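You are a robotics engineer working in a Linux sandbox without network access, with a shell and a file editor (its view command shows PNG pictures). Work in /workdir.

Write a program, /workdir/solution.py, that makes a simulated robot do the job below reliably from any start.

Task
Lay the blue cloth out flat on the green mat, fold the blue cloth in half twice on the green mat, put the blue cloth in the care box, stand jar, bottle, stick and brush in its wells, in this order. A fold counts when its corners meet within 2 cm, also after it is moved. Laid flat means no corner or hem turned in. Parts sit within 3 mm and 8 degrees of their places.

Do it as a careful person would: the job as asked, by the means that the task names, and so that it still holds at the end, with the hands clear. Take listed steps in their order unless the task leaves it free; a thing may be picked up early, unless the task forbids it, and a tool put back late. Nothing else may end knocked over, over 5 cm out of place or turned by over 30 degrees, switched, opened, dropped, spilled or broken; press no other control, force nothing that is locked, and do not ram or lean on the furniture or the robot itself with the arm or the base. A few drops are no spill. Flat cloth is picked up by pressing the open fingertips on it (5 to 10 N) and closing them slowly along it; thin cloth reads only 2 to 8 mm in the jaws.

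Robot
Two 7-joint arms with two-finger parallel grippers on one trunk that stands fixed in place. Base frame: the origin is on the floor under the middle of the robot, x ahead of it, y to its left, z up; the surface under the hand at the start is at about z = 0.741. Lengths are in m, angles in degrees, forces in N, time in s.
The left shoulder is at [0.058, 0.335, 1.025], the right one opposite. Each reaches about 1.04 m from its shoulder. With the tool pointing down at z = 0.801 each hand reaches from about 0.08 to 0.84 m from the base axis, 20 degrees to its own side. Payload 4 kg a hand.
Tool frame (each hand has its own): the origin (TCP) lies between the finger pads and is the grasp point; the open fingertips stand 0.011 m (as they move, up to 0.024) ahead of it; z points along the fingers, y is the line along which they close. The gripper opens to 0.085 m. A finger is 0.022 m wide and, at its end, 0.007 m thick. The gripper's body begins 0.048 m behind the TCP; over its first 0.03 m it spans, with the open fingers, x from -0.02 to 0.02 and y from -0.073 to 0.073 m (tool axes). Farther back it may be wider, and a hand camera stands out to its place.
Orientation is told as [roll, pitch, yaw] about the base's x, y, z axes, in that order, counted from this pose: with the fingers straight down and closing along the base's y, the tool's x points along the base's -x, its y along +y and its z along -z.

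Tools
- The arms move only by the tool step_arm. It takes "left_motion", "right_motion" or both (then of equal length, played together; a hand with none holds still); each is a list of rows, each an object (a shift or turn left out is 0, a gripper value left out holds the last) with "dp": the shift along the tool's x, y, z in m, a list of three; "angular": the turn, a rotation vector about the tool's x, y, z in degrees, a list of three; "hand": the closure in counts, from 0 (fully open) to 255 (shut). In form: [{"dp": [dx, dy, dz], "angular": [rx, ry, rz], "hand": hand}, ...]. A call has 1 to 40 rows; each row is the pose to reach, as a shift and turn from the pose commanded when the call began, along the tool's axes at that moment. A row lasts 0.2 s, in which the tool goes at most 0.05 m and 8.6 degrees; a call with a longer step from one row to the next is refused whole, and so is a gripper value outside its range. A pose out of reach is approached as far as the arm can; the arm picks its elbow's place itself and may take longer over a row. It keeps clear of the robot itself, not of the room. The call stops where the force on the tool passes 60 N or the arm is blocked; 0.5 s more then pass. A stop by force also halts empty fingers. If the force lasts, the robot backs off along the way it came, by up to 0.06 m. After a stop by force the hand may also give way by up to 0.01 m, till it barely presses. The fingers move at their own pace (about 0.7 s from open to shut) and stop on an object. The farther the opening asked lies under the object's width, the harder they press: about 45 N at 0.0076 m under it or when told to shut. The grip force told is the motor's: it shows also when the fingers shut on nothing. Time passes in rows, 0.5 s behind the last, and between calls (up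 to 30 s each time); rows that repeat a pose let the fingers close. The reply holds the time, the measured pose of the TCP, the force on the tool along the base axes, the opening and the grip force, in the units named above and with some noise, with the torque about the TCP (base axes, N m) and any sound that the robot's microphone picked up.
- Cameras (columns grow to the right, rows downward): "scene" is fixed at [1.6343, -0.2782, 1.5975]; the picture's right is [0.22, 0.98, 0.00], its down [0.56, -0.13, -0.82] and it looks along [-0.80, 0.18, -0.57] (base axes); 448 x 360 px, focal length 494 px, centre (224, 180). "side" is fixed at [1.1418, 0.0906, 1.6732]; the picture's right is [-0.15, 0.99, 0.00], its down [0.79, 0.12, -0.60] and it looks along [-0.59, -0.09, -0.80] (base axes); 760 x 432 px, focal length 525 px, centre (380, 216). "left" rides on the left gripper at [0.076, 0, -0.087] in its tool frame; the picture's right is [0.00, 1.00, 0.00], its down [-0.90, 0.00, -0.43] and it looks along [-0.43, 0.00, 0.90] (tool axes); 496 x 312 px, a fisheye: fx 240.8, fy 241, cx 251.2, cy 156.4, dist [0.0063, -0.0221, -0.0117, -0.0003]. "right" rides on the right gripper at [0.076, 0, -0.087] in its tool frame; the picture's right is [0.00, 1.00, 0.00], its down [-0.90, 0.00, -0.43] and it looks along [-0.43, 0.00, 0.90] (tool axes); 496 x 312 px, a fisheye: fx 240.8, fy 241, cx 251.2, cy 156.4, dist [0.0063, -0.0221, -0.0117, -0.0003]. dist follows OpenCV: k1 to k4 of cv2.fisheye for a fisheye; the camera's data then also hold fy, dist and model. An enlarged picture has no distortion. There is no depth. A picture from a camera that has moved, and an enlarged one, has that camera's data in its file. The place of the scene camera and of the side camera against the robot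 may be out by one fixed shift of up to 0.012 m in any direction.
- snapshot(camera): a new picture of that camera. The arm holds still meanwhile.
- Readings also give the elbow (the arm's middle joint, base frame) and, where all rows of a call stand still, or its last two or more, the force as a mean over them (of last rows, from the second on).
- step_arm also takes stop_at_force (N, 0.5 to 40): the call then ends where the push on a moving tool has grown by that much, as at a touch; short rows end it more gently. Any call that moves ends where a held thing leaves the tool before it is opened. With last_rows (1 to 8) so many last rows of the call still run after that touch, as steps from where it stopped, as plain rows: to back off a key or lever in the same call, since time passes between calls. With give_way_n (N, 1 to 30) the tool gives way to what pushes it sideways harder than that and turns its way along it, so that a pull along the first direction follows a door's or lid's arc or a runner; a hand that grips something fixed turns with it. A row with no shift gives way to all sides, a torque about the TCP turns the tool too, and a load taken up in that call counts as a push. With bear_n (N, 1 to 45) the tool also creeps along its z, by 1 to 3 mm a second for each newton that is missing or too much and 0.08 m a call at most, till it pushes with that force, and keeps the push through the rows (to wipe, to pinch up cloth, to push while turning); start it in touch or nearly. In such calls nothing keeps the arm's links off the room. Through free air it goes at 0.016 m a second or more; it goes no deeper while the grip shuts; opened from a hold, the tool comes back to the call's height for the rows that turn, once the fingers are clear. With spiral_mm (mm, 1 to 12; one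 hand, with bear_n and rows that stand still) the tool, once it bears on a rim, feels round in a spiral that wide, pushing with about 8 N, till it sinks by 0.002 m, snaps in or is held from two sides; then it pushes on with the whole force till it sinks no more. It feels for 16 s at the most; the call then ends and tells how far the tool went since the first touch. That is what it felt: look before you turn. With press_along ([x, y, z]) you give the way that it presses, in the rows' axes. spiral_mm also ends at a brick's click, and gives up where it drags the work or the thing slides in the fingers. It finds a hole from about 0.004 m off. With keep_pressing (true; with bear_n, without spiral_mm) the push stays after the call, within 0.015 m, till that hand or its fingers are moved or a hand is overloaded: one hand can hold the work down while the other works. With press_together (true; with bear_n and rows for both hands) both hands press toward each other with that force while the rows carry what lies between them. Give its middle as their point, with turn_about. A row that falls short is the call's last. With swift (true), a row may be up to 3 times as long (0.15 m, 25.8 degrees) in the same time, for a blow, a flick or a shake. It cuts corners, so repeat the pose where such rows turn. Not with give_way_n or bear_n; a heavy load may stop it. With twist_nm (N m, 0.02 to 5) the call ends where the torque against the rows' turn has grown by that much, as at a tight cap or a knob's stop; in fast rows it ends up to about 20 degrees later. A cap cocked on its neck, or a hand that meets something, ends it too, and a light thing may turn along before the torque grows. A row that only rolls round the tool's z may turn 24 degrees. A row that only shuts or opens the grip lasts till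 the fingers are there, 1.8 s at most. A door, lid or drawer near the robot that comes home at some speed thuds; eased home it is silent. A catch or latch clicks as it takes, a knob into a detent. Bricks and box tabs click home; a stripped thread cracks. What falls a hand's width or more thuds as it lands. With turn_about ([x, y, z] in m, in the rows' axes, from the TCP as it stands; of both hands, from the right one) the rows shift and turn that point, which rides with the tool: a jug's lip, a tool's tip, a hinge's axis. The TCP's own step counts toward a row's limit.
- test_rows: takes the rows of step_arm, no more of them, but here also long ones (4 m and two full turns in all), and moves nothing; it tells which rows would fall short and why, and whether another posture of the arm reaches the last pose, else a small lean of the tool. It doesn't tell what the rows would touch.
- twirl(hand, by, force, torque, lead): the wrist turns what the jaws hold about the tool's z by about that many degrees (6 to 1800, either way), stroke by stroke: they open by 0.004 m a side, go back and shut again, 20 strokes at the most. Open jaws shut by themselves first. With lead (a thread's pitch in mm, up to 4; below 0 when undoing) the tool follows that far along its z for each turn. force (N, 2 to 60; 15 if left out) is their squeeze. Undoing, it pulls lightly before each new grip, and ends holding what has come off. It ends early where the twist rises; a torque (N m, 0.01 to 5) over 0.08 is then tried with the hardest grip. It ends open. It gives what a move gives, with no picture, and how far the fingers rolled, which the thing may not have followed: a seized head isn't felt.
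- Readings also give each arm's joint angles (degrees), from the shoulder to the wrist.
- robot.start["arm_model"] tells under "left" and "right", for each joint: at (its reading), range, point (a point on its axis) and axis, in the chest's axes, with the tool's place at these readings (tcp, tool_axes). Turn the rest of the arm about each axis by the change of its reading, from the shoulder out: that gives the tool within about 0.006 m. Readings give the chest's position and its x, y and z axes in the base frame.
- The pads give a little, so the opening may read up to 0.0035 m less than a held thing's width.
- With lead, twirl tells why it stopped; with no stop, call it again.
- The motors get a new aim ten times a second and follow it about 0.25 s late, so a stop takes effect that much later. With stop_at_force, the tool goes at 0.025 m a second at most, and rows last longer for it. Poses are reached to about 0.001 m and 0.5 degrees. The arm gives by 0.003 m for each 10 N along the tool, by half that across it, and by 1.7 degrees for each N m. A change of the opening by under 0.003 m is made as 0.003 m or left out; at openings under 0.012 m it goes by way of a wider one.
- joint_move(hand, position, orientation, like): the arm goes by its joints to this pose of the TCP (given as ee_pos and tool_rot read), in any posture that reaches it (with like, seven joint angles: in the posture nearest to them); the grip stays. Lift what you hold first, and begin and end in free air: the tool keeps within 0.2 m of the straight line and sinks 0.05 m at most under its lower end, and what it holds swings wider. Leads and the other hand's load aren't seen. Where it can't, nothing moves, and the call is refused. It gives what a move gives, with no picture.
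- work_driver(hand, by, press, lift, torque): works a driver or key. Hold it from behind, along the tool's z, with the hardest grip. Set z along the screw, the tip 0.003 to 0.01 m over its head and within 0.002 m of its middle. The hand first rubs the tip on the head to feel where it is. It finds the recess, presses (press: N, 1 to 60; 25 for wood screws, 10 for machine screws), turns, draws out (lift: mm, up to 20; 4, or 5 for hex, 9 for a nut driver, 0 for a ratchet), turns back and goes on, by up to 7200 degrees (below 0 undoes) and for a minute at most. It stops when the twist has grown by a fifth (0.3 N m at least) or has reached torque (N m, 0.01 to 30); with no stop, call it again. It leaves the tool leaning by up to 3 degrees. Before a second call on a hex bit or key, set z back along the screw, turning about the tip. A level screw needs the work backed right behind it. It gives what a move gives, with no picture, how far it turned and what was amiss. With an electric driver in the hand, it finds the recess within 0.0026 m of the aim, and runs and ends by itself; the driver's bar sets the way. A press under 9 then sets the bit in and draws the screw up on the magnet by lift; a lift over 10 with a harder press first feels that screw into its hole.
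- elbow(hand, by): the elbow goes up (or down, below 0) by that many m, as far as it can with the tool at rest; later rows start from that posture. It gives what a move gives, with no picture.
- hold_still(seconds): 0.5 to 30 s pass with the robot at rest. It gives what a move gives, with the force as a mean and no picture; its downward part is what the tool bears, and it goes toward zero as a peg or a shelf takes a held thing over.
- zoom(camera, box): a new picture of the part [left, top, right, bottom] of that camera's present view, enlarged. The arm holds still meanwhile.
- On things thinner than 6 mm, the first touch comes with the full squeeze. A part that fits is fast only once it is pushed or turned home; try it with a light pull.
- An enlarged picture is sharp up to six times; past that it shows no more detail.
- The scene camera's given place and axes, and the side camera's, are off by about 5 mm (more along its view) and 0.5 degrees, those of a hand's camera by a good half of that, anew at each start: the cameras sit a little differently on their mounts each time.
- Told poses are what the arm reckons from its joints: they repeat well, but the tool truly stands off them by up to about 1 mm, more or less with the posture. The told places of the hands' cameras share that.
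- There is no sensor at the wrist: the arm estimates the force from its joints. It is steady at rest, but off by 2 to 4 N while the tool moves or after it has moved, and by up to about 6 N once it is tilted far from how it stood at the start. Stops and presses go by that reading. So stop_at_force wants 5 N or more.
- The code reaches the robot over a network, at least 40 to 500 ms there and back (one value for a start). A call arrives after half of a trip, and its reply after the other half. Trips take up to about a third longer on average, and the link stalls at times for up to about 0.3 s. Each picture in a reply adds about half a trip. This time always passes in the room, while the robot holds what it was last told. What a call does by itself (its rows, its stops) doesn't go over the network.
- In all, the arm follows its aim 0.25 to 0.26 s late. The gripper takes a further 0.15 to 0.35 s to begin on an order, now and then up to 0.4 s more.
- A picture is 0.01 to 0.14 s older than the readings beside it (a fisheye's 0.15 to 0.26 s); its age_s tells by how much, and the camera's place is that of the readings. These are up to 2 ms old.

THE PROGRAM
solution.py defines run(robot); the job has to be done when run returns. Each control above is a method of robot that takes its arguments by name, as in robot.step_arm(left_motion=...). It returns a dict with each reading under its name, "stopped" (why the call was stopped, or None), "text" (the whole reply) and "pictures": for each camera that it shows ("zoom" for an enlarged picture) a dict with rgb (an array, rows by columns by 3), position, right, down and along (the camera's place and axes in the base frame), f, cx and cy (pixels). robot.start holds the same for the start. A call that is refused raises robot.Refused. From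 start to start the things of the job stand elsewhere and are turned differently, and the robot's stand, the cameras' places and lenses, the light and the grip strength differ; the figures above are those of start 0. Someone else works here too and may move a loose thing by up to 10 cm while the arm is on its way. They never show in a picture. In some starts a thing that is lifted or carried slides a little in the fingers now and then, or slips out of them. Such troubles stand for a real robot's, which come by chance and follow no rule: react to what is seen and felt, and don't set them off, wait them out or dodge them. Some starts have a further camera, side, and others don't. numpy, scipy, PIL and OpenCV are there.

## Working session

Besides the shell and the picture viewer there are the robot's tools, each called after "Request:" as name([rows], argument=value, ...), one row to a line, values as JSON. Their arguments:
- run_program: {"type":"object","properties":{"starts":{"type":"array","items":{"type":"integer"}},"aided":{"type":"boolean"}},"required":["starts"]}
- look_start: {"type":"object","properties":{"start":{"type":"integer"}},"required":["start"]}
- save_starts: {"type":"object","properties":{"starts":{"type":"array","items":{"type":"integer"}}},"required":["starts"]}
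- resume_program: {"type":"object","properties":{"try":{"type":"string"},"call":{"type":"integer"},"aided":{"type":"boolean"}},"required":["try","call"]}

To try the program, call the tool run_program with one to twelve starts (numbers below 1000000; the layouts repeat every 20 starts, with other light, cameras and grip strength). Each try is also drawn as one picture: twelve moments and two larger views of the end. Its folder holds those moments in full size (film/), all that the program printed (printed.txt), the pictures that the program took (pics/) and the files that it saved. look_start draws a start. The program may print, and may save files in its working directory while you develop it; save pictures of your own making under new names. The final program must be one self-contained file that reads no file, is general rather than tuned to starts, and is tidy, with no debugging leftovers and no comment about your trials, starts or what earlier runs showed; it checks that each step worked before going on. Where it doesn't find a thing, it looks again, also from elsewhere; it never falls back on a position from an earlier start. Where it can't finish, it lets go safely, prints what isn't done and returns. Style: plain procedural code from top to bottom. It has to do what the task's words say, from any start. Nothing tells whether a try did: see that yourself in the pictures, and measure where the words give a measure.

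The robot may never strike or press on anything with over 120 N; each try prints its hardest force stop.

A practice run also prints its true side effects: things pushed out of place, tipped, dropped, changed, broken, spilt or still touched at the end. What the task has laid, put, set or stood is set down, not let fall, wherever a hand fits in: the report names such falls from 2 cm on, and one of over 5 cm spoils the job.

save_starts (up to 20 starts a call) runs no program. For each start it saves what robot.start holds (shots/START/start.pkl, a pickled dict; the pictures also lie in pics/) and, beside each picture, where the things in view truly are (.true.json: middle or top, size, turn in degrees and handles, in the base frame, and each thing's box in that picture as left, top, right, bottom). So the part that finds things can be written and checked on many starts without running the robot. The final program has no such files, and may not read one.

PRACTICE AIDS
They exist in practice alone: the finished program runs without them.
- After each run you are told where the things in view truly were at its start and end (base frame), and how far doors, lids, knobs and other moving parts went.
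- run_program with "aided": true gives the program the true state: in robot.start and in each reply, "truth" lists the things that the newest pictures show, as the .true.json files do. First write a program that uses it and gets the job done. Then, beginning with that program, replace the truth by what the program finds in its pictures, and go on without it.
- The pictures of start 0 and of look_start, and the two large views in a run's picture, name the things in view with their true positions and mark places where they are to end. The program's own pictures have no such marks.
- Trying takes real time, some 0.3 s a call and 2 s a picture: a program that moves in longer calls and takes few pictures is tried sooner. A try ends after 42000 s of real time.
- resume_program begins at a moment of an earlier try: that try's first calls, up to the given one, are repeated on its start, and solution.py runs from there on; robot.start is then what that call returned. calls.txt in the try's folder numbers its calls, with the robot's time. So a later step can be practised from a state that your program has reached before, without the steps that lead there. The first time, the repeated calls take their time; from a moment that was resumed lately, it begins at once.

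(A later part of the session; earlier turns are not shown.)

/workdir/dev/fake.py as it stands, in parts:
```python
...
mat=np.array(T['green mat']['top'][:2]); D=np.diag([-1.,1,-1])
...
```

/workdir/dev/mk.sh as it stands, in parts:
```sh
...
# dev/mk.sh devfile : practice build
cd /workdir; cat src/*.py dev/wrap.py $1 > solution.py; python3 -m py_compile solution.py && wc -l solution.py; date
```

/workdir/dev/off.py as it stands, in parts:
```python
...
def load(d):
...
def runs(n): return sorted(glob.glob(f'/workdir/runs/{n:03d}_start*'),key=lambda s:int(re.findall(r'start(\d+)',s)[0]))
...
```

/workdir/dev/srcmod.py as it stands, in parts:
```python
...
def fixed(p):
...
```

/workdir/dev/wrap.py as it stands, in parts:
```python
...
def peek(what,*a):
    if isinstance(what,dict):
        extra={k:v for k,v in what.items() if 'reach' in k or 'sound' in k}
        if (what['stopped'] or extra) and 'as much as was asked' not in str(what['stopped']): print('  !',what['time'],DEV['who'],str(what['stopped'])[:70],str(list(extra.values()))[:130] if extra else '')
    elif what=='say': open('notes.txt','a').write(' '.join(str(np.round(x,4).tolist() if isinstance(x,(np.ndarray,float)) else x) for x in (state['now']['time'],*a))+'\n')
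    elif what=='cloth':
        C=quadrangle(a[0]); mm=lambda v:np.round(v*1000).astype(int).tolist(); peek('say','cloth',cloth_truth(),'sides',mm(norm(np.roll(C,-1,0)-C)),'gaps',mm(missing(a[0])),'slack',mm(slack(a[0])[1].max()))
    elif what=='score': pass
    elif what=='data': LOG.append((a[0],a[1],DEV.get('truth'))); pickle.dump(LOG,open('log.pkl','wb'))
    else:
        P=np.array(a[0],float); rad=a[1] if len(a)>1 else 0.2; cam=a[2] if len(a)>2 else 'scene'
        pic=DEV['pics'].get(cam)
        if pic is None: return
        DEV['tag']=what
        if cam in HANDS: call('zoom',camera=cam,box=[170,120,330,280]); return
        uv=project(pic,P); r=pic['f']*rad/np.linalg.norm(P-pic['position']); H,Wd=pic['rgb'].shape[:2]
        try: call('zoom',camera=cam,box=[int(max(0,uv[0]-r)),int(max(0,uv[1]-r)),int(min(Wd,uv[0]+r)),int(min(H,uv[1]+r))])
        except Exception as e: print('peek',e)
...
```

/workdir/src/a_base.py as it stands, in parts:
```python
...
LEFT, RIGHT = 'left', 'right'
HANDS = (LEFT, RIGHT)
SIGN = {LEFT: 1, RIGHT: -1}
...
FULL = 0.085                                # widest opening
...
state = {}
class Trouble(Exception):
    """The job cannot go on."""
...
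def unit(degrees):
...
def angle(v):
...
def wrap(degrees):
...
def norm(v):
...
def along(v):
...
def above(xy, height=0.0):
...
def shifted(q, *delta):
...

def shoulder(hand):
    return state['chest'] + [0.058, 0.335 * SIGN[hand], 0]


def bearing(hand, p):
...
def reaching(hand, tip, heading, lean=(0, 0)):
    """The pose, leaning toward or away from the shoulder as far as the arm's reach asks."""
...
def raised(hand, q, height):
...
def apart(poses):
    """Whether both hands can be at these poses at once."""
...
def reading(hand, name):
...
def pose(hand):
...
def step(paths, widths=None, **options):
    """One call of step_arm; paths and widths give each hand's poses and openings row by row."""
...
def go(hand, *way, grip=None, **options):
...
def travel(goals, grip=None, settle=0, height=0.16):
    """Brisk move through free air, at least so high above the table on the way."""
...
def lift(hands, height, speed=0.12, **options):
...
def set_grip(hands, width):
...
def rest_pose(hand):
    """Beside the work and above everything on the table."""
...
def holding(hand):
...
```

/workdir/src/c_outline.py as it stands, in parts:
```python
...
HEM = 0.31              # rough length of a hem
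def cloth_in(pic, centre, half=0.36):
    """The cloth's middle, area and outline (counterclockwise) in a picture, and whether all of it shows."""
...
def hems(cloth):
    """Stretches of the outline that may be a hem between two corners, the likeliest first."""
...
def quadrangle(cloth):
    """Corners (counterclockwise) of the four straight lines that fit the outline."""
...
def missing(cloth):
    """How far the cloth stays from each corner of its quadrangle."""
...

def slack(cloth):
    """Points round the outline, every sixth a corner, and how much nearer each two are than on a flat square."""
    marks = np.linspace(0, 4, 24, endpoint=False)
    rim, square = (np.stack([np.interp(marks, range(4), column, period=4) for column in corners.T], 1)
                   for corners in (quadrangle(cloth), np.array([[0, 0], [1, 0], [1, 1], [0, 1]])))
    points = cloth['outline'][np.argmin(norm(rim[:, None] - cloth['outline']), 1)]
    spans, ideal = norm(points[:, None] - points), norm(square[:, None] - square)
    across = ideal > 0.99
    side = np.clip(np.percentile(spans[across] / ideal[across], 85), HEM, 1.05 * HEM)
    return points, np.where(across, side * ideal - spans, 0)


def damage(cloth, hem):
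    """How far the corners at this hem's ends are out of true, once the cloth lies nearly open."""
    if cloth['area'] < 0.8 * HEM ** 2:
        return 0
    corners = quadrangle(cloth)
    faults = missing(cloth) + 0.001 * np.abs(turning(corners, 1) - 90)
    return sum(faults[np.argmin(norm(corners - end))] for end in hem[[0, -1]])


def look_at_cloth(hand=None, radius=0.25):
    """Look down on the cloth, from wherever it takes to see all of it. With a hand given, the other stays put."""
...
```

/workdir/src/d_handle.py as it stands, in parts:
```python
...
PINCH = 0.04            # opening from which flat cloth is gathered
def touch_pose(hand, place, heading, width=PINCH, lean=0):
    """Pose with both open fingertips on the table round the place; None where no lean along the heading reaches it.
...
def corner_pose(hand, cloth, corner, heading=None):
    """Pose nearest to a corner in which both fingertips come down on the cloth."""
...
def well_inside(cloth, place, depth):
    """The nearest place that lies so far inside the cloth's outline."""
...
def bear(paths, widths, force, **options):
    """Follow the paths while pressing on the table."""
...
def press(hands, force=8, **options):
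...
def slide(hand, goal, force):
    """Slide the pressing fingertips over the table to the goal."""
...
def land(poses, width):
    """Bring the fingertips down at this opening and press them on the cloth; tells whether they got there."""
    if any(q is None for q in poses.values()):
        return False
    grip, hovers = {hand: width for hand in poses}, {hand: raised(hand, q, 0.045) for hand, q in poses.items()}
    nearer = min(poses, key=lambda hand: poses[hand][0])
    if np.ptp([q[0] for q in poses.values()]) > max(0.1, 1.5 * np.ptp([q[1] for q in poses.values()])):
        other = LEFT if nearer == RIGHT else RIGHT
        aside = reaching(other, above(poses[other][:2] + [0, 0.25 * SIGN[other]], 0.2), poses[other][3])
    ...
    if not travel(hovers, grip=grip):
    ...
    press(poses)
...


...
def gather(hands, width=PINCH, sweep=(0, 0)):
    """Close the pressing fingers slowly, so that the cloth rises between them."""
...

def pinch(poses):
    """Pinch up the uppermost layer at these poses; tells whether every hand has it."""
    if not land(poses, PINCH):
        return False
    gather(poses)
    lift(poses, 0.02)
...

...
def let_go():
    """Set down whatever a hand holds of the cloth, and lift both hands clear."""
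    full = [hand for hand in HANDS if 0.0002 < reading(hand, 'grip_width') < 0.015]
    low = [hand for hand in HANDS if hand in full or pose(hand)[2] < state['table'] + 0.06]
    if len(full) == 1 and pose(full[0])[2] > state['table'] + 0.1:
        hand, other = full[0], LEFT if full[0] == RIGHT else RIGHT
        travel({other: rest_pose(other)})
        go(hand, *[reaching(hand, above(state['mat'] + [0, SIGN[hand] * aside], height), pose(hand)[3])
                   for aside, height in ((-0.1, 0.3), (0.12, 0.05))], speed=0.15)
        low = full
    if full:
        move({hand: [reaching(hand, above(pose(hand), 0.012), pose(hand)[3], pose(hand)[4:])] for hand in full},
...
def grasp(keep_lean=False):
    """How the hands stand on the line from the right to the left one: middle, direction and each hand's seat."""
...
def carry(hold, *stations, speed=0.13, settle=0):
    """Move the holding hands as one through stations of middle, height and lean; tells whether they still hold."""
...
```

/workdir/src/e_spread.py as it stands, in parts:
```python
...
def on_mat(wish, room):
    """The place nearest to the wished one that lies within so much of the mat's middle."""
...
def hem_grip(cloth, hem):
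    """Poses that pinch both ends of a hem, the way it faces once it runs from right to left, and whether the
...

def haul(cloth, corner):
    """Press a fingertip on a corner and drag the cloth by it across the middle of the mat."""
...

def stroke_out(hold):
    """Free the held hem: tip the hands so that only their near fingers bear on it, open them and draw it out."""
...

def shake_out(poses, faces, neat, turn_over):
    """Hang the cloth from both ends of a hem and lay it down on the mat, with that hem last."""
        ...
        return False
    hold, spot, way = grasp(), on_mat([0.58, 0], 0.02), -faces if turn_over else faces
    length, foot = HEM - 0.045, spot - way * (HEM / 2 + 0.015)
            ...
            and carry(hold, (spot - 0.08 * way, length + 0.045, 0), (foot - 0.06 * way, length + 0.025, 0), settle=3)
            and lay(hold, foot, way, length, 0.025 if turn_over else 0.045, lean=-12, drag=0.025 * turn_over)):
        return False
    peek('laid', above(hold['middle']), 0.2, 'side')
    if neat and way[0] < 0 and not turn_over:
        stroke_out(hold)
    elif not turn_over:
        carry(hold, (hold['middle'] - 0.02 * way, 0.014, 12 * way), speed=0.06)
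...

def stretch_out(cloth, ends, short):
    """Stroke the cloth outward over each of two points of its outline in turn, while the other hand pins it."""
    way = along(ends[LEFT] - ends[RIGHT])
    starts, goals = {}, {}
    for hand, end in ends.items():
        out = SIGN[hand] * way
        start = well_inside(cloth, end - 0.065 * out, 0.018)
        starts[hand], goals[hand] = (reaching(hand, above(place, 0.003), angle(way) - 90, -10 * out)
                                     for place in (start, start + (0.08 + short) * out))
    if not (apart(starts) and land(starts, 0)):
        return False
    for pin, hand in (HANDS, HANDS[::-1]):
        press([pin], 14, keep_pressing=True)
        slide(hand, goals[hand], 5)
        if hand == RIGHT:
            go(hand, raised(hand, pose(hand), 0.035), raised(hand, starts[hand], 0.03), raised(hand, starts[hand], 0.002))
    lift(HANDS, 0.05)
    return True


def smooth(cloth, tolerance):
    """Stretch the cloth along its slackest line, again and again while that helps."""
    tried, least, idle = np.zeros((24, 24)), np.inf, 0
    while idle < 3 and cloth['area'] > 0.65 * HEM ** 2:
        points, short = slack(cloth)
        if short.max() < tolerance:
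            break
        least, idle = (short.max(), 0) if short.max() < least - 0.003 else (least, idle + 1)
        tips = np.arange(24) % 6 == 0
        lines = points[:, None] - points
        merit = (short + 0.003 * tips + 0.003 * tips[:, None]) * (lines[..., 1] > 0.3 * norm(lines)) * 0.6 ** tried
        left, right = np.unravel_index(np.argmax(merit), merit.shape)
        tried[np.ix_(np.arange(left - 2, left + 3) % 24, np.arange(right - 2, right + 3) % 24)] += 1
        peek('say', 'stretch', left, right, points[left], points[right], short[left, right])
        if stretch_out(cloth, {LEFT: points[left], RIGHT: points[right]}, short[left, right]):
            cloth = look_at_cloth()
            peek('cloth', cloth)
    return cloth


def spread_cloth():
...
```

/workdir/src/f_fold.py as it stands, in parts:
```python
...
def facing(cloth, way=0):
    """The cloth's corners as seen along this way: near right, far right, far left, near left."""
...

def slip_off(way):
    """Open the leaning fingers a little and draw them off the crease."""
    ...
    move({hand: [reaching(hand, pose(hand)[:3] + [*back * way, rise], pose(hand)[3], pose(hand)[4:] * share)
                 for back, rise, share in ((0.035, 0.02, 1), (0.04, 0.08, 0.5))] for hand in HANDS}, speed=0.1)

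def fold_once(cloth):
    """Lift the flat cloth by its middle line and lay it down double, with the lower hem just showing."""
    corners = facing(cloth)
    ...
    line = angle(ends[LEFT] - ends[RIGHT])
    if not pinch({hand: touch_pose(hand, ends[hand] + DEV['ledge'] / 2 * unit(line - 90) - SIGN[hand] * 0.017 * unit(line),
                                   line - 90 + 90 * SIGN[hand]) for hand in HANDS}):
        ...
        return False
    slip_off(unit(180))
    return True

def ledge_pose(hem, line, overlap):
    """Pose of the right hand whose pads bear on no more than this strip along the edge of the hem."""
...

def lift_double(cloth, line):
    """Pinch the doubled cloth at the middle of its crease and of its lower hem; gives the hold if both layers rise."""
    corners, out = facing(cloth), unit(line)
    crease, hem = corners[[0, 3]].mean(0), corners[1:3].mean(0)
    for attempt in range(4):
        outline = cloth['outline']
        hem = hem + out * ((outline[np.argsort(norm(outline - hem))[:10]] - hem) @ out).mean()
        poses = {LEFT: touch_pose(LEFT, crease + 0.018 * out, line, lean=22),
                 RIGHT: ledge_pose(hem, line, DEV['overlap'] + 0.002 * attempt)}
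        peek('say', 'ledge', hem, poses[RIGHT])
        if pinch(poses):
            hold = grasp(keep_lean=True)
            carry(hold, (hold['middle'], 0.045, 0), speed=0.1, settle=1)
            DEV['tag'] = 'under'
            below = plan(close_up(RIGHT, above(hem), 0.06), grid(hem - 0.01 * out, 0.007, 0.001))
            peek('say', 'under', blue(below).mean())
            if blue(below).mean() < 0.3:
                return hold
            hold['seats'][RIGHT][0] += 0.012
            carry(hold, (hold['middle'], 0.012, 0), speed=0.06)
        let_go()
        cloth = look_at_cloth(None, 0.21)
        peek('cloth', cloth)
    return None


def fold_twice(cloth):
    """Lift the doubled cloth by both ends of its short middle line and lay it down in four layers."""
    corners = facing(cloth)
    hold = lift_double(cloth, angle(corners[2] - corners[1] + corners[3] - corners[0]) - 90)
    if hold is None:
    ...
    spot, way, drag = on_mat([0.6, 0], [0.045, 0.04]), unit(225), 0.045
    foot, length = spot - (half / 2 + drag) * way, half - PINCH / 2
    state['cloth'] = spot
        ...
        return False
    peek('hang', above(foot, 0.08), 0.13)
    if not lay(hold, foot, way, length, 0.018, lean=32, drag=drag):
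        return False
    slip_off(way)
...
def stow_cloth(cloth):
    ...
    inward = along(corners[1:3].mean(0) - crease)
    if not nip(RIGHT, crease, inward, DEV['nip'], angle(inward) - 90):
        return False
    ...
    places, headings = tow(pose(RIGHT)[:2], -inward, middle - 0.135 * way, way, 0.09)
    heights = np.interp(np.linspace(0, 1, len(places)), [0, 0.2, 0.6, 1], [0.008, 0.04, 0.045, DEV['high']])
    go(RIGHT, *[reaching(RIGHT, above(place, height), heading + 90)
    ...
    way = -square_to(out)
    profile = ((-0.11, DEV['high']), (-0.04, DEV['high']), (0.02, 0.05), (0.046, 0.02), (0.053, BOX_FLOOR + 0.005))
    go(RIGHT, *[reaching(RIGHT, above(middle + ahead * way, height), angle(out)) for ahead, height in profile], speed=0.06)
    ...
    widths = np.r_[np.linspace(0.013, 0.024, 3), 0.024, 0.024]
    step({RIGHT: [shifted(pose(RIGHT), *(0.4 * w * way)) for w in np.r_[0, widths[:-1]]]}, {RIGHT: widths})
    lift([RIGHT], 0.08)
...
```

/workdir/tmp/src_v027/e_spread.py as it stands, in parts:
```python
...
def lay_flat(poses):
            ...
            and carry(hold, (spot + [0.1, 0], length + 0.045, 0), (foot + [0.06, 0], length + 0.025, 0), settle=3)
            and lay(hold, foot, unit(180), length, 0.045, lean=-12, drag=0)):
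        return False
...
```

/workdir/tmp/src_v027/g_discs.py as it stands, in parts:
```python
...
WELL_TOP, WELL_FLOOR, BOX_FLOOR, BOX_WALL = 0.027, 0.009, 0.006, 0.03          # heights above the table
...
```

View /workdir/tmp/t.png

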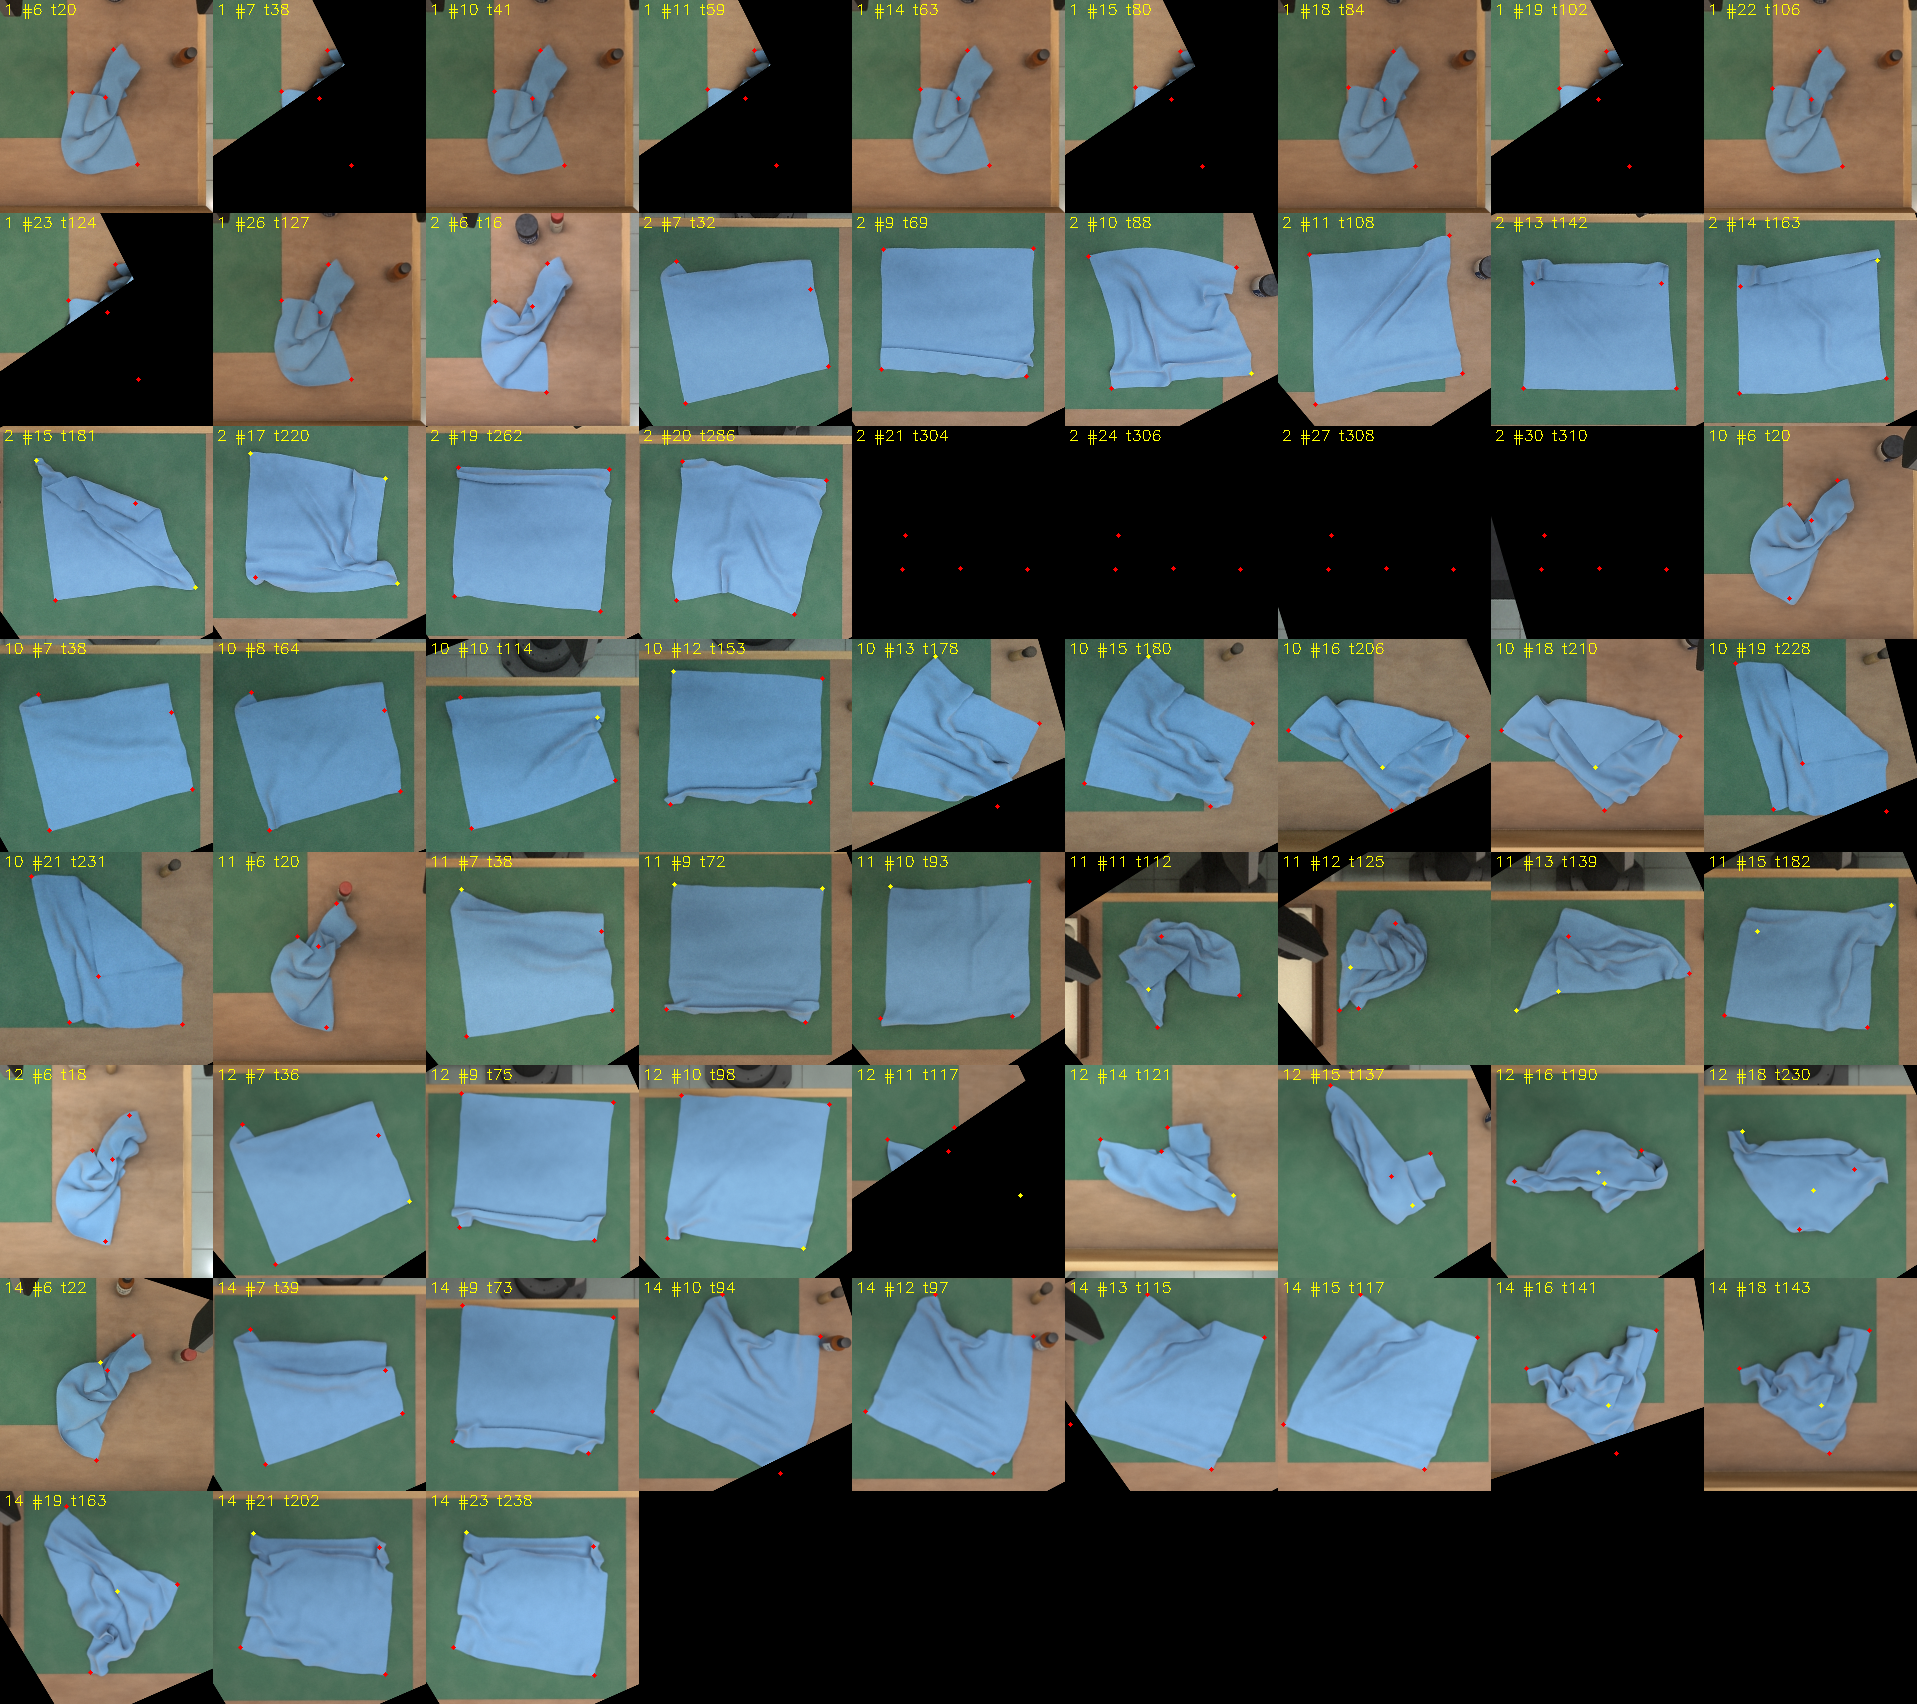

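```bash
cd /workdir; cp -r src tmp/src_v028
python3 - <<'E'
import re
def sub(f,a,b):
    s=open(f).read(); assert a in s,(f,a); open(f,'w').write(s.replace(a,b))
def between(f,a,b,new):
    s=open(f).read(); i=s.index(a); j=s.index(b,i) if b else len(s); open(f,'w').write(s[:i]+new+s[j:])
sub('src/d_handle.py','''def pinch(poses):
    """Pinch up the uppermost layer at these poses; tells whether every hand has it."""
    if not land(poses, PINCH):
        return False
    gather(poses)''','''def pinch(poses, width=PINCH):
    """Pinch up the uppermost layer at these poses; tells whether every hand has it."""
    if not land(poses, width):
        return False
    gather(poses, width)''')
sub('src/d_handle.py','''    full = [hand for hand in HANDS if 0.0002 < reading(hand, 'grip_width') < 0.015]''','''    full = [hand for hand in HANDS if reading(hand, 'grip_width') < 0.012]''')
sub('src/d_handle.py','''    if len(full) == 1 and pose(full[0])[2] > state['table'] + 0.1:
        hand, other = full[0], LEFT if full[0] == RIGHT else RIGHT
        travel({other: rest_pose(other)})''','''    laden = [hand for hand in full if holding(hand)]
    if len(laden) == 1 and pose(laden[0])[2] > state['table'] + 0.1:
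        hand, other = laden[0], other_than(laden[0])
        travel({other: rest_pose(other)}, grip={other: FULL})''')
sub('src/d_handle.py','''        low = full
''','''        low = full = laden
''')
sub('src/d_handle.py','''other = LEFT if nearer == RIGHT else RIGHT''','''other = other_than(nearer)''')
sub('src/a_base.py','''def shoulder(hand):''','''def other_than(hand):
    return LEFT if hand == RIGHT else RIGHT


def shoulder(hand):''')
between('src/c_outline.py','def slack(cloth):','def damage','''def threads(cloth):
    """Lines across the cloth along its weave: how much shorter each is than on a flat square, and its two ends."""
    corners, share = quadrangle(cloth), np.linspace(0, 1, 7)[:, None, None]
    ends = np.vstack([corners[[0, 3]] * (1 - share) + corners[[1, 2]] * share,
                      corners[[0, 1]] * (1 - share) + corners[[3, 2]] * share])
    ends = cloth['outline'][np.argmin(norm(ends[:, :, None] - cloth['outline']), -1)]
    lengths = norm(ends[:, 0] - ends[:, 1])
    return np.clip(np.percentile(lengths, 80), HEM, 1.05 * HEM) - lengths, ends


''')
between('src/e_spread.py','def haul(','def stroke_out','''def haul(cloth, corner, firmly):
    """Press the fingertips on a corner, or pinch it, and drag the cloth by it across the middle of the mat."""
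    spot = on_mat([0.5, 0], 0.02)
    start = well_inside(cloth, corner, 0.016)
    goal = spot + 0.18 * along(spot - start)
    hand = min(HANDS, key=lambda hand: norm([start, goal] - shoulder(hand)[:2]).max())
    travel({other_than(hand): rest_pose(other_than(hand))})
    if firmly and pinch({hand: corner_pose(hand, cloth, corner)}):
        go(hand, reaching(hand, above(goal, 0.015), bearing(hand, goal)), speed=0.1)
    elif not firmly and land({hand: touch_pose(hand, start, bearing(hand, start), 0)}, 0):
        slide(hand, reaching(hand, above(goal), bearing(hand, goal)), 6)
    state['cloth'] = spot


''')
between('src/e_spread.py','def stretch_out(',None,'''def stretch_out(cloth, ends, short):
    """Stroke the cloth outward over each end of a line across it in turn, while the other hand pins it."""
    way = along(ends[0] - ends[1])
    ends = ends if way @ unit(90 + 30 * np.sign(state['mat'][1] - ends[:, 1].mean())) > 0 else ends[::-1]
    starts, goals = {}, {}
    for hand, end, other in zip(HANDS, ends, ends[::-1]):
        out = along(end - other)
        start = well_inside(cloth, end - 0.07 * out, 0.02) - 0.012 * out
        heading = min(angle(out) + 90, angle(out) - 90, key=lambda h: abs(wrap(h - 45 * SIGN[hand])))
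        starts[hand], goals[hand] = (reaching(hand, above(place, 0.004), heading, -14 * out)
                                     for place in (start, start + (0.08 + min(short, 0.04)) * out))
    if not (apart(starts) and land(starts, 0.018)):
        return False
    for pin, hand in (HANDS, HANDS[::-1]):
        start = pose(hand)
        stroke = np.linspace(start, np.r_[goals[hand][:2], start[2], goals[hand][3:]], 10)
        bear({pin: [pose(pin)] * 10, hand: stroke}, None, 6)
        if hand == RIGHT:
            go(hand, raised(hand, pose(hand), 0.035), raised(hand, start, 0.03), raised(hand, start, 0.004))
            press(HANDS)
    lift(HANDS, 0.05)
    return True


def smooth(cloth, tolerance):
    """Stretch the cloth along its slackest thread, again and again while that helps."""
    tried, least, idle = np.zeros(14), np.inf, 0
    while idle < 2 and cloth['area'] > 0.75 * HEM ** 2:
        short, ends = threads(cloth)
        if short.max() < tolerance:
            break
        total = np.maximum(short, 0).sum()
        least, idle = (total, 0) if total < least - 0.01 else (least, idle + 1)
        line = np.argmax(short * 0.6 ** tried)
        tried[line] += 1
        peek('say', 'stretch', line, ends[line], short[line])
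        if stretch_out(cloth, ends[line], short[line]):
            cloth = look_at_cloth()
            peek('cloth', cloth)
    return cloth


def spread_cloth():
    """Hang the cloth from its best hem, lay it down and smooth it, till it lies flat on the mat."""
    misses, hauls, stale, best, stroked = 0, 0, 0, 0, False
    for attempt in range(DEV['passes']):
        cloth = look_at_cloth()
        peek('cloth', cloth)
        tolerance = 0.012 + 0.0005 * attempt
        if cloth['area'] > 0.8 * HEM ** 2 and stroked and missing(cloth).max() < 0.022:
            cloth = smooth(cloth, tolerance)
        if lies_flat(cloth, tolerance):
            return cloth
        stale, best = (0, cloth['area']) if cloth['area'] > 1.02 * best else (stale + 1, best)
        ranked = sorted(hems(cloth)[:6], key=lambda hem: 8 * damage(cloth, hem[1]) - hem[0])
        grips = [grip for grip in (hem_grip(cloth, hem) for _, hem in ranked) if grip]
        if grips and misses % 3 < 2 and norm(cloth['middle'] - state['mat']) < 0.18:
            poses, faces, neat = grips[(misses % 3 + (stale % 3 == 2) * (stale // 3)) % len(grips)]
            peek('say', 'hem', poses[LEFT][:2], poses[RIGHT][:2], faces[0], 'neat', neat, misses)
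            misses = 0 if shake_out(poses, faces, neat) else misses + 1
            stroked = neat and faces[0] < 0
        else:
            ends = ranked[misses // 3 % len(ranked)][1][[0, -1]] if ranked else cloth['outline']
            peek('say', 'haul')
            haul(cloth, ends[np.argmin(norm(ends - state['mat']))], hauls % 3 > 0)
            misses, hauls, stroked = misses + (misses % 3 == 2), hauls + 1, False
        let_go()
    raise Trouble('the cloth could not be laid flat')
''')
sub('src/e_spread.py','def shake_out(poses, faces, neat, turn_over):','def shake_out(poses, way, neat):')
sub('src/e_spread.py',"hold, spot, way = grasp(), on_mat([0.58, 0], 0.02), -faces if turn_over else faces","hold, spot = grasp(), on_mat([0.58, 0], 0.02)")
sub('src/e_spread.py',"0.025 if turn_over else 0.045, lean=-12, drag=0.025 * turn_over)","0.045, lean=-12, drag=0)")
sub('src/e_spread.py',"neat and way[0] < 0 and not turn_over:","neat and way[0] < 0:")
sub('src/e_spread.py',"    elif not turn_over:","    else:")
sub('src/e_spread.py',"    peek('laid', above(hold['middle']), 0.2, 'side')\n","")
sub('src/c_outline.py','def damage','''def lies_flat(cloth, tolerance):
    """Whether the cloth lies on the mat as a full square, with no corner or hem turned in."""
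    return (cloth['area'] > 0.9 * HEM ** 2 and threads(cloth)[0].max() < tolerance and missing(cloth).max() < 0.8 * tolerance
            and np.abs(cloth['outline'] - state['mat']).max() < state['mat size'])


def damage''')
sub('src/f_fold.py',"ends[hand] + DEV['ledge'] / 2 * unit(line - 90) - SIGN","ends[hand] - SIGN")
sub('src/f_fold.py',", with the lower hem just showing.",".")
sub('src/f_fold.py',"((0.035, 0.02, 1), (0.04, 0.08, 0.5))","((depth + 0.015, 0.02, 1), (depth + 0.02, 0.08, 0.5))")
sub('src/f_fold.py',"def slip_off(way):","def slip_off(way, depth):")
sub('src/f_fold.py',"slip_off(unit(180))","slip_off(unit(180), 0.02)")
sub('src/f_fold.py',"    slip_off(way)","    slip_off(way, 0.04)")
between('src/f_fold.py','def ledge_pose','def fold_twice','''def lift_double(cloth, line):
    """Raise the doubled cloth in a ridge from its crease to its hems, and take both layers of that ridge.

    A pinch at the hems takes the upper layer alone, but lifting it draws the lower one up into the ridge too.
    """
    corners, out, narrow, wide = facing(cloth), unit(line), DEV['narrow'], DEV['wide']
    crease, hem = corners[[0, 3]].mean(0), corners[1:3].mean(0)
    if not pinch({LEFT: touch_pose(LEFT, crease + 0.014 * out, line, narrow, lean=22),
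                  RIGHT: touch_pose(RIGHT, hem - 0.015 * out, line, narrow)}, narrow):
        return None
    hold = grasp(keep_lean=True)
    for attempt in range(3):
        if not carry(hold, (hold['middle'], DEV['rise'] + 0.01 * attempt, 0), speed=0.1):
            return None
        peek('ridge', above(hem, 0.02), 0.07)
        set_grip([RIGHT], wide)
        low = shifted(touch_pose(RIGHT, hem - 0.015 * out, line, 0), 0, 0, 0.005)
        go(RIGHT, low, speed=0.06)
        peek('astride', above(hem, 0.02), 0.07)
        widths = np.r_[np.linspace(wide, 0.013, 5)[1:], 0, 0, 0, 0, 0]
        step({RIGHT: [shifted(low, 0.0008 * (k % 2)) for k in range(len(widths))]}, {RIGHT: widths})
        carry(hold, (hold['middle'], 0.05, 0), speed=0.1, settle=1)
        peek('regrasp', above(hem, 0.02), 0.07)
        peek('say', 'regrasp', reading(LEFT, 'grip_width'), reading(RIGHT, 'grip_width'))
        if reading(RIGHT, 'grip_width') > 0.0026:
            return hold
    return None


''')
sub('src/f_fold.py',"foot, length = spot - (half / 2 + drag) * way, half - PINCH / 2","foot, length = spot - (half / 2 + drag) * way, half - 0.025")
sub('src/f_fold.py',"    peek('hang', above(foot, 0.08), 0.13)\n","    peek('hang', above(foot, 0.08), 0.13)\n    peek('say', 'hang', reading(LEFT, 'grip_width'), reading(RIGHT, 'grip_width'))\n")
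sub('src/f_fold.py',"(0.02, 0.05), (0.046, 0.02), (0.053, BOX_FLOOR + 0.005)","(0.025, 0.05), (0.056, 0.02), (0.064, BOX_FLOOR + 0.005)")
sub('src/f_fold.py',"0.4 * w * way","0.3 * w * way")
s=open('src/f_fold.py').read().replace("DEV['nip']","0.03").replace("DEV['high']","0.08"); open('src/f_fold.py','w').write(s)
sub('dev/wrap.py',"mm(slack(a[0])[1].max())","mm(threads(a[0])[0].max())")
s=open('dev/u8.py').read()
s=re.sub(r"DEV.update\(.*?\); out","DEV.update(limit=290,passes=7,narrow=0.032,rise=(0.05,0.07)[k%2],wide=(0.04,0.06)[k//2%2]); out",s); open('dev/u8.py','w').write(s)
E
cat > tmp/v5.py <<'E'
import sys; sys.path.insert(0,'/workdir/dev')
from srcmod import *
for n in map(int,sys.argv[1].split(',')):
  for d in off.runs(n):
    for i,(tag,p,T) in enumerate(off.load(d)):
        if 'look_at_cloth' in tag and p.get('model')!='fisheye' and p['cam'] in HANDS and 'blue cloth' in T and T['blue cloth']['lies_open']>0.88:
            state.update(p['state']); pic=fixed(p); c=cloth_in(pic,state['cloth'])
            C=np.array(T['blue cloth']['own_corners'])
            print(n,d.split('start')[-1],i,T['blue cloth']['lies_open'],(norm(C-np.roll(C,1,0))*1000).astype(int),round(c['area']/HEM**2,2),(threads(c)[0]*1000).astype(int).tolist(),(missing(c)*1000).astype(int),lies_flat(c,0.0135))
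E
python3 tmp/v5.py 27,28; bash dev/mk.sh dev/u8.py; cat dev/fake.py | head -60
```

```text
27 0 12 0.89 [308 292 238 306] 0.94 [17, 15, 26, 35, 39, 45, 62, 8, 0, 0, -2, -4, 4, 4] [10  6  6  2] False
27 2 9 0.89 [313 244 245 275] 0.94 [35, 23, 9, 0, -2, -2, 0, 48, 29, 9, 14, 20, 21, 23] [46  1 11  5] False
27 2 11 0.99 [318 312 303 313] 1.04 [4, 2, 0, 2, 4, 3, 11, 16, 7, 2, 0, 0, -1, -2] [3 8 2 2] False
27 3 9 0.89 [314 221 260 304] 0.94 [16, 8, 1, 1, 0, 3, 3, 79, 41, 16, 8, 4, 0, -2] [40  8  3 10] False
27 3 11 0.89 [314 300 237 315] 0.94 [10, 0, 0, 0, 0, -1, 1, 0, 3, 16, 23, 31, 42, 56] [ 3  5  0 10] False
27 3 13 0.94 [318 274 307 317] 0.98 [0, -3, -3, 0, 4, 10, 25, 30, 13, 20, 19, 14, 8, 11] [ 5 13  1  5] False
27 3 15 0.95 [316 293 313 298] 1.0 [8, 0, 0, 0, 0, -8, 0, 11, 3, 3, 3, 5, 7, 11] [11  0  3  3] False
27 5 17 0.89 [283 305 308 279] 0.94 [10, 2, 0, -1, 0, -6, 7, 15, 7, 25, 34, 38, 45, 64] [ 8  5 10  3] False
27 5 19 0.98 [314 310 314 304] 1.02 [5, -2, 0, 12, 2, 0, 8, 13, 6, 1, 0, -1, 2, 1] [7 2 5 1] True
27 6 15 0.94 [303 303 297 304] 1.0 [11, 4, 1, 1, 0, -1, 12, 6, -7, 0, 12, 12, 7, 23] [7 9 8 6] False
27 6 17 0.98 [311 301 315 313] 1.04 [6, 0, 0, 2, 3, 2, 10, 15, 5, 2, 0, -2, -2, 1] [8 5 3 3] False
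27 8 11 0.9 [315 304 264 314] 0.95 [6, -1, 0, 3, 8, 11, 16, 0, 2, 8, 17, 24, 34, 40] [ 7  3  3 10] False
27 8 13 0.97 [287 298 309 315] 1.01 [-1, -3, 0, 2, 5, 10, 21, 8, 1, 0, 2, 3, 7, 12] [5 8 5 2] False
27 8 15 0.94 [303 300 297 314] 0.99 [13, 3, 1, -1, -2, 0, 0, 16, 12, 12, 12, 11, 14, 20] [3 1 5 9] False
27 10 9 0.89 [315 267 261 255] 0.93 [59, 6, 0, 0, 0, -2, 2, 19, 15, 9, 18, 25, 39, 50] [56  2  5  7] False
27 10 11 0.97 [318 284 289 307] 1.02 [15, 8, 10, 13, 14, 16, 33, 15, 2, 0, 0, 0, 0, 0] [ 7 16  0  5] False
27 10 13 0.93 [313 231 289 312] 0.99 [4, 4, 9, 17, 29, 33, 57, 14, 6, 0, 0, -2, -1, 4] [ 6 17  1  7] False
27 10 15 0.98 [313 292 301 313] 1.03 [14, 0, 10, 5, 3, 2, 5, 20, 2, 0, -1, -2, 0, 1] [16  4  1  3] False
27 10 17 0.89 [299 289 298 277] 0.94 [11, 1, 0, 0, 0, 0, 6, 42, 25, 34, 38, 42, 39, 53] [17 10  3  4] False
27 11 10 0.96 [291 312 316 311] 1.01 [11, 7, 4, 2, 0, -2, 0, 1, 0, 0, 3, 8, 6, 18] [3 4 5 1] False
27 11 12 0.93 [309 278 306 309] 0.97 [5, -1, 0, 0, 0, 0, 8, 14, 14, 19, 26, 26, 28, 39] [3 6 1 7] False
27 11 14 0.89 [310 309 263 314] 0.94 [4, -2, 2, 8, 9, 10, 21, 1, 0, 7, 13, 19, 30, 40] [8 4 1 7] False
27 11 16 1.0 [318 317 308 308] 1.03 [7, 3, 0, 0, 0, 1, 0, 1, 0, 2, 3, 3, 5, 9] [4 1 0 4] True
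27 12 9 0.94 [313 290 272 293] 0.98 [38, 19, 0, 0, 0, -1, -2, 29, 10, 3, 2, 6, 9, 18] [36  1  2 14] False
27 12 11 1.0 [318 311 303 313] 1.05 [5, 0, 0, 3, 3, 2, 9, 16, 5, 1, 1, 0, -1, 0] [6 8 2 2] False
27 12 13 0.99 [318 311 304 315] 1.05 [5, -1, 1, 3, 3, 3, 9, 16, 6, 3, 0, 0, -1, 0] [5 8 2 2] False
27 14 15 0.9 [286 294 295 297] 0.96 [10, 0, 15, 22, 28, 27, 52, 26, 9, 7, 3, -1, 0, -4] [14 11  0  1] False
27 17 14 0.91 [268 238 293 303] 0.97 [18, 13, 10, 6, 1, 0, 17, 46, 13, 1, 0, -1, 0, 11] [ 2 55  7  3] False
27 17 16 0.9 [315 315 268 305] 0.95 [-1, -2, 0, 0, 3, 8, 1, 2, 2, 13, 27, 35, 42, 68] [ 9  8 13  3] False
28 0 16 0.94 [303 302 303 314] 0.99 [12, 3, 0, 0, -1, 0, 4, 10, 7, 11, 20, 19, 9, 31] [8 4 2 6] False
28 3 11 0.93 [317 275 303 308] 0.98 [5, 4, 9, 16, 24, 33, 42, 14, 9, 3, 0, 0, -1, -1] [5 2 2 6] False
28 5 11 1.0 [316 313 313 315] 1.05 [9, 5, 1, 0, 0, -1, 0, 6, 1, 2, 0, -1, 0, 4] [4 1 4 3] True
28 6 11 0.98 [318 311 309 310] 1.04 [10, 2, 0, 0, 0, -1, 0, 9, 2, 3, 2, 0, -2, 3] [5 0 3 6] True
28 8 11 0.91 [317 277 305 312] 0.95 [9, 7, 12, 22, 34, 16, 43, 24, 14, 6, 2, -1, -6, -1] [12  0  3  7] False
28 12 10 0.92 [309 304 283 298] 0.96 [24, 6, 4, 2, 4, 0, 4, 8, 3, 3, 6, 12, 22, 22] [ 7  8  0 10] False
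28 14 9 0.89 [316 288 284 283] 0.94 [8, 2, 1, 2, 0, -2, 0, 46, 27, 22, 24, 21, 17, 27] [19  2  5  5] False
28 14 13 0.89 [259 295 308 315] 0.91 [10, -5, -1, 8, 19, 32, 45, 19, 12, 8, 19, 18, 0, 33] [11  3  5 31] False
28 14 15 0.89 [259 295 308 315] 0.92 [5, -6, 0, 8, 19, 32, 47, 21, 12, 8, 17, 17, 0, 12] [12  3  6 15] False
28 17 11 0.99 [314 302 316 314] 1.04 [6, 0, 0, 0, 0, 1, 4, 14, 8, 8, 6, 3, 2, 4] [6 3 3 2] False
1601 solution.py
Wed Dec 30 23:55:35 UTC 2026
# kinematic stand-in: python3 dev/fake.py [layout] ; runs solution.py against a drawn table
import sys,pickle,json,os,numpy as np,cv2
from scipy.spatial.transform import Rotation as Rot
sys.path.insert(0,'/workdir'); os.chdir('/workdir/tmp')
import solution as S
K=int(sys.argv[1]) if len(sys.argv)>1 else 0
st=pickle.load(open(f'/workdir/shots/{K}/start.pkl','rb')); T={t['name']:t for t in json.load(open(f'/workdir/shots/{K}/pics/000_scene.true.json'))['things']}
mat=np.array(T['green mat']['top'][:2]); D=np.diag([-1.,1,-1])
def rect(c,a,b,deg=0):
    e=S.unit(deg); n=S.square_to(e); return np.array([c+e*a*i+n*b*j for i,j in((-1,-1),(1,-1),(1,1),(-1,1))])
class Fake:
    class Refused(Exception): pass
    def __init__(s):
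        s.start=dict(st,truth=list(T.values())); s.t=0
        s.p={h:np.array(st[h+'_ee_pos']) for h in S.HANDS}; s.R={h:Rot.from_euler('xyz',st[h+'_tool_rot'],degrees=True).as_matrix()@D for h in S.HANDS}
        s.head={h:180*round((S.angle(s.p[h][:2]-[.058,.335*S.SIGN[h]])-S.SIGN[h]*(8+st[h+'_joint angles'][6]))/180) for h in S.HANDS}; s.w={h:0.085 for h in S.HANDS}; s.n=0; s.has={}; s.items={n:np.r_[T[v]['centre'][:2],0.741] for n,v in S.NAMES.items()}
        c=np.array(T['blue cloth']['own_corners'])[:,:2]; s.poly=np.array([c[3],c[3]+[0.08,-0.03],c[3]+[0.16,-0.01],c[2],c[0]+[0.03,0.04],c[0],c[1]])
    def reply(s,stopped=None):
        r={'time':round(s.t,1),'stopped':stopped,'text':'','truth':list(T.values())}
        for h in S.HANDS:
            r[h+'_ee_pos']=s.p[h].tolist(); r[h+'_tool_rot']=Rot.from_matrix(s.R[h]@D).as_euler('xyz',degrees=True).tolist(); r[h+'_grip_width']=s.w[h]; r[h+'_grip_force']=30.; r[h+'_contact_force']=[0,0,0]; r[h+'_torque']=[0,0,0]; r[h+'_elbow']=((S.shoulder(h)+s.p[h]-0.31*s.R[h][:,2])/2+[0,0,0.3]).tolist() if 'chest' in S.state else [0,0,0]
            r[h+'_joint angles']=[0]*6+[S.SIGN[h]*(S.bearing(h,s.p[h])-s.head[h])-8]
        return r
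    def step_arm(s,**kw):
        s.n+=1; k=3 if kw.get('swift') else 1; ns=set(); who=[]; fr=sys._getframe(1)
        while fr: who.append(fr.f_code.co_name); fr=fr.f_back
        for h in S.HANDS:
            rows=kw.get(h+'_motion')
            if not rows: continue
            json.dumps(rows); ns.add(len(rows)); p0,R0=s.p[h],s.R[h]; warn=None
            for i,row in enumerate(rows):
                p=p0+R0@row.get('dp',[0,0,0]); R=R0@Rot.from_rotvec(row.get('angular',[0,0,0]),degrees=True).as_matrix()
                d=np.linalg.norm(p-s.p[h]); a=np.degrees(Rot.from_matrix(s.R[h].T@R).magnitude())
                if d>0.05*k or a>8.6*k: raise Fake.Refused(f'row {i} {d} {a} {who[:6]}')
                pp=s.p[h]; s.p[h],s.R[h]=p,R; z=R[:,2]; lean=S.along(z[:2])*np.degrees(np.arctan2(np.hypot(*z[:2]),-z[2]))
                s.head[h]+=S.wrap(S.angle(S.tilt(lean).T@R[:,0])-s.head[h]); w=np.linalg.norm(p-0.31*z-S.shoulder(h))
                if not 0.295<w<0.72: warn=f'stretch {w:.3f}'
                if abs(s.head[h]-S.bearing(h,p))>166: warn=f'heading {s.head[h]:.0f}'
                if s.has.get(h): s.items[s.has[h]]=s.items[s.has[h]]+p-pp
                if 'hand' in row:
                    want=0.085*(1-row['hand']/255); lim=s.held(h,who); s.w[h]=max(want,lim); s.has[h]=s.near if want<lim else None
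            if warn: print('  fake:',h,warn,[n for n in who[1:9] if n not in('f','call','step','move')])
        assert len(ns)==1 and max(ns)<=40; s.t+=0.2*max(ns)+0.6
        c=S.on_mat([0.58,0],0.02)
        if 'haul' in who and 'slide' in who: s.poly=S.on_mat([0.5,0],0.02)+np.array([[-0.08,-0.16],[0.22,-0.07],[0.12,0.22],[-0.1,0.15],[-0.13,0.05]])
        if 'stretch_out' in who and 'slide' in who: s.poly=rect(c,0.158,0.158,2)
        if 'lay' in who or 'stow_cloth' in who:
            if 'fold_once' in who: s.poly=rect(S.on_mat([0.52,-0.1],[0.105,0.035]),0.078,0.157,1)
            elif 'fold_twice' in who: s.poly=rect(S.on_mat([0.6,0],[0.045,0.04]),0.08,0.08,45)
            elif 'stow_cloth' in who: s.poly=rect(mat+[0.005,-0.345],0.08,0.08,0)
            else: s.poly=rect(c,0.158,0.158,2); s.poly[K%4]+=(c-s.poly[K%4])*[0.25,0.02]
        return s.reply()
    def held(s,h,who):
        tip=s.p[h]+0.012*s.R[h][:,2]
        for n,I in s.items.items():
            if s.has.get(h)==n or (np.linalg.norm(tip[:2]-I[:2])<0.012 and I[2]<tip[2]<I[2]+0.06): s.near=n; return S.width_of(n)
        s.near=None
        return 0.002 if tip[2]<0.78 or s.w[h]<0.003 else 0
    def elbow(s,hand,by): s.t+=1.5; return s.reply()
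    def hold_still(s,seconds): s.t+=seconds; return s.reply()
```

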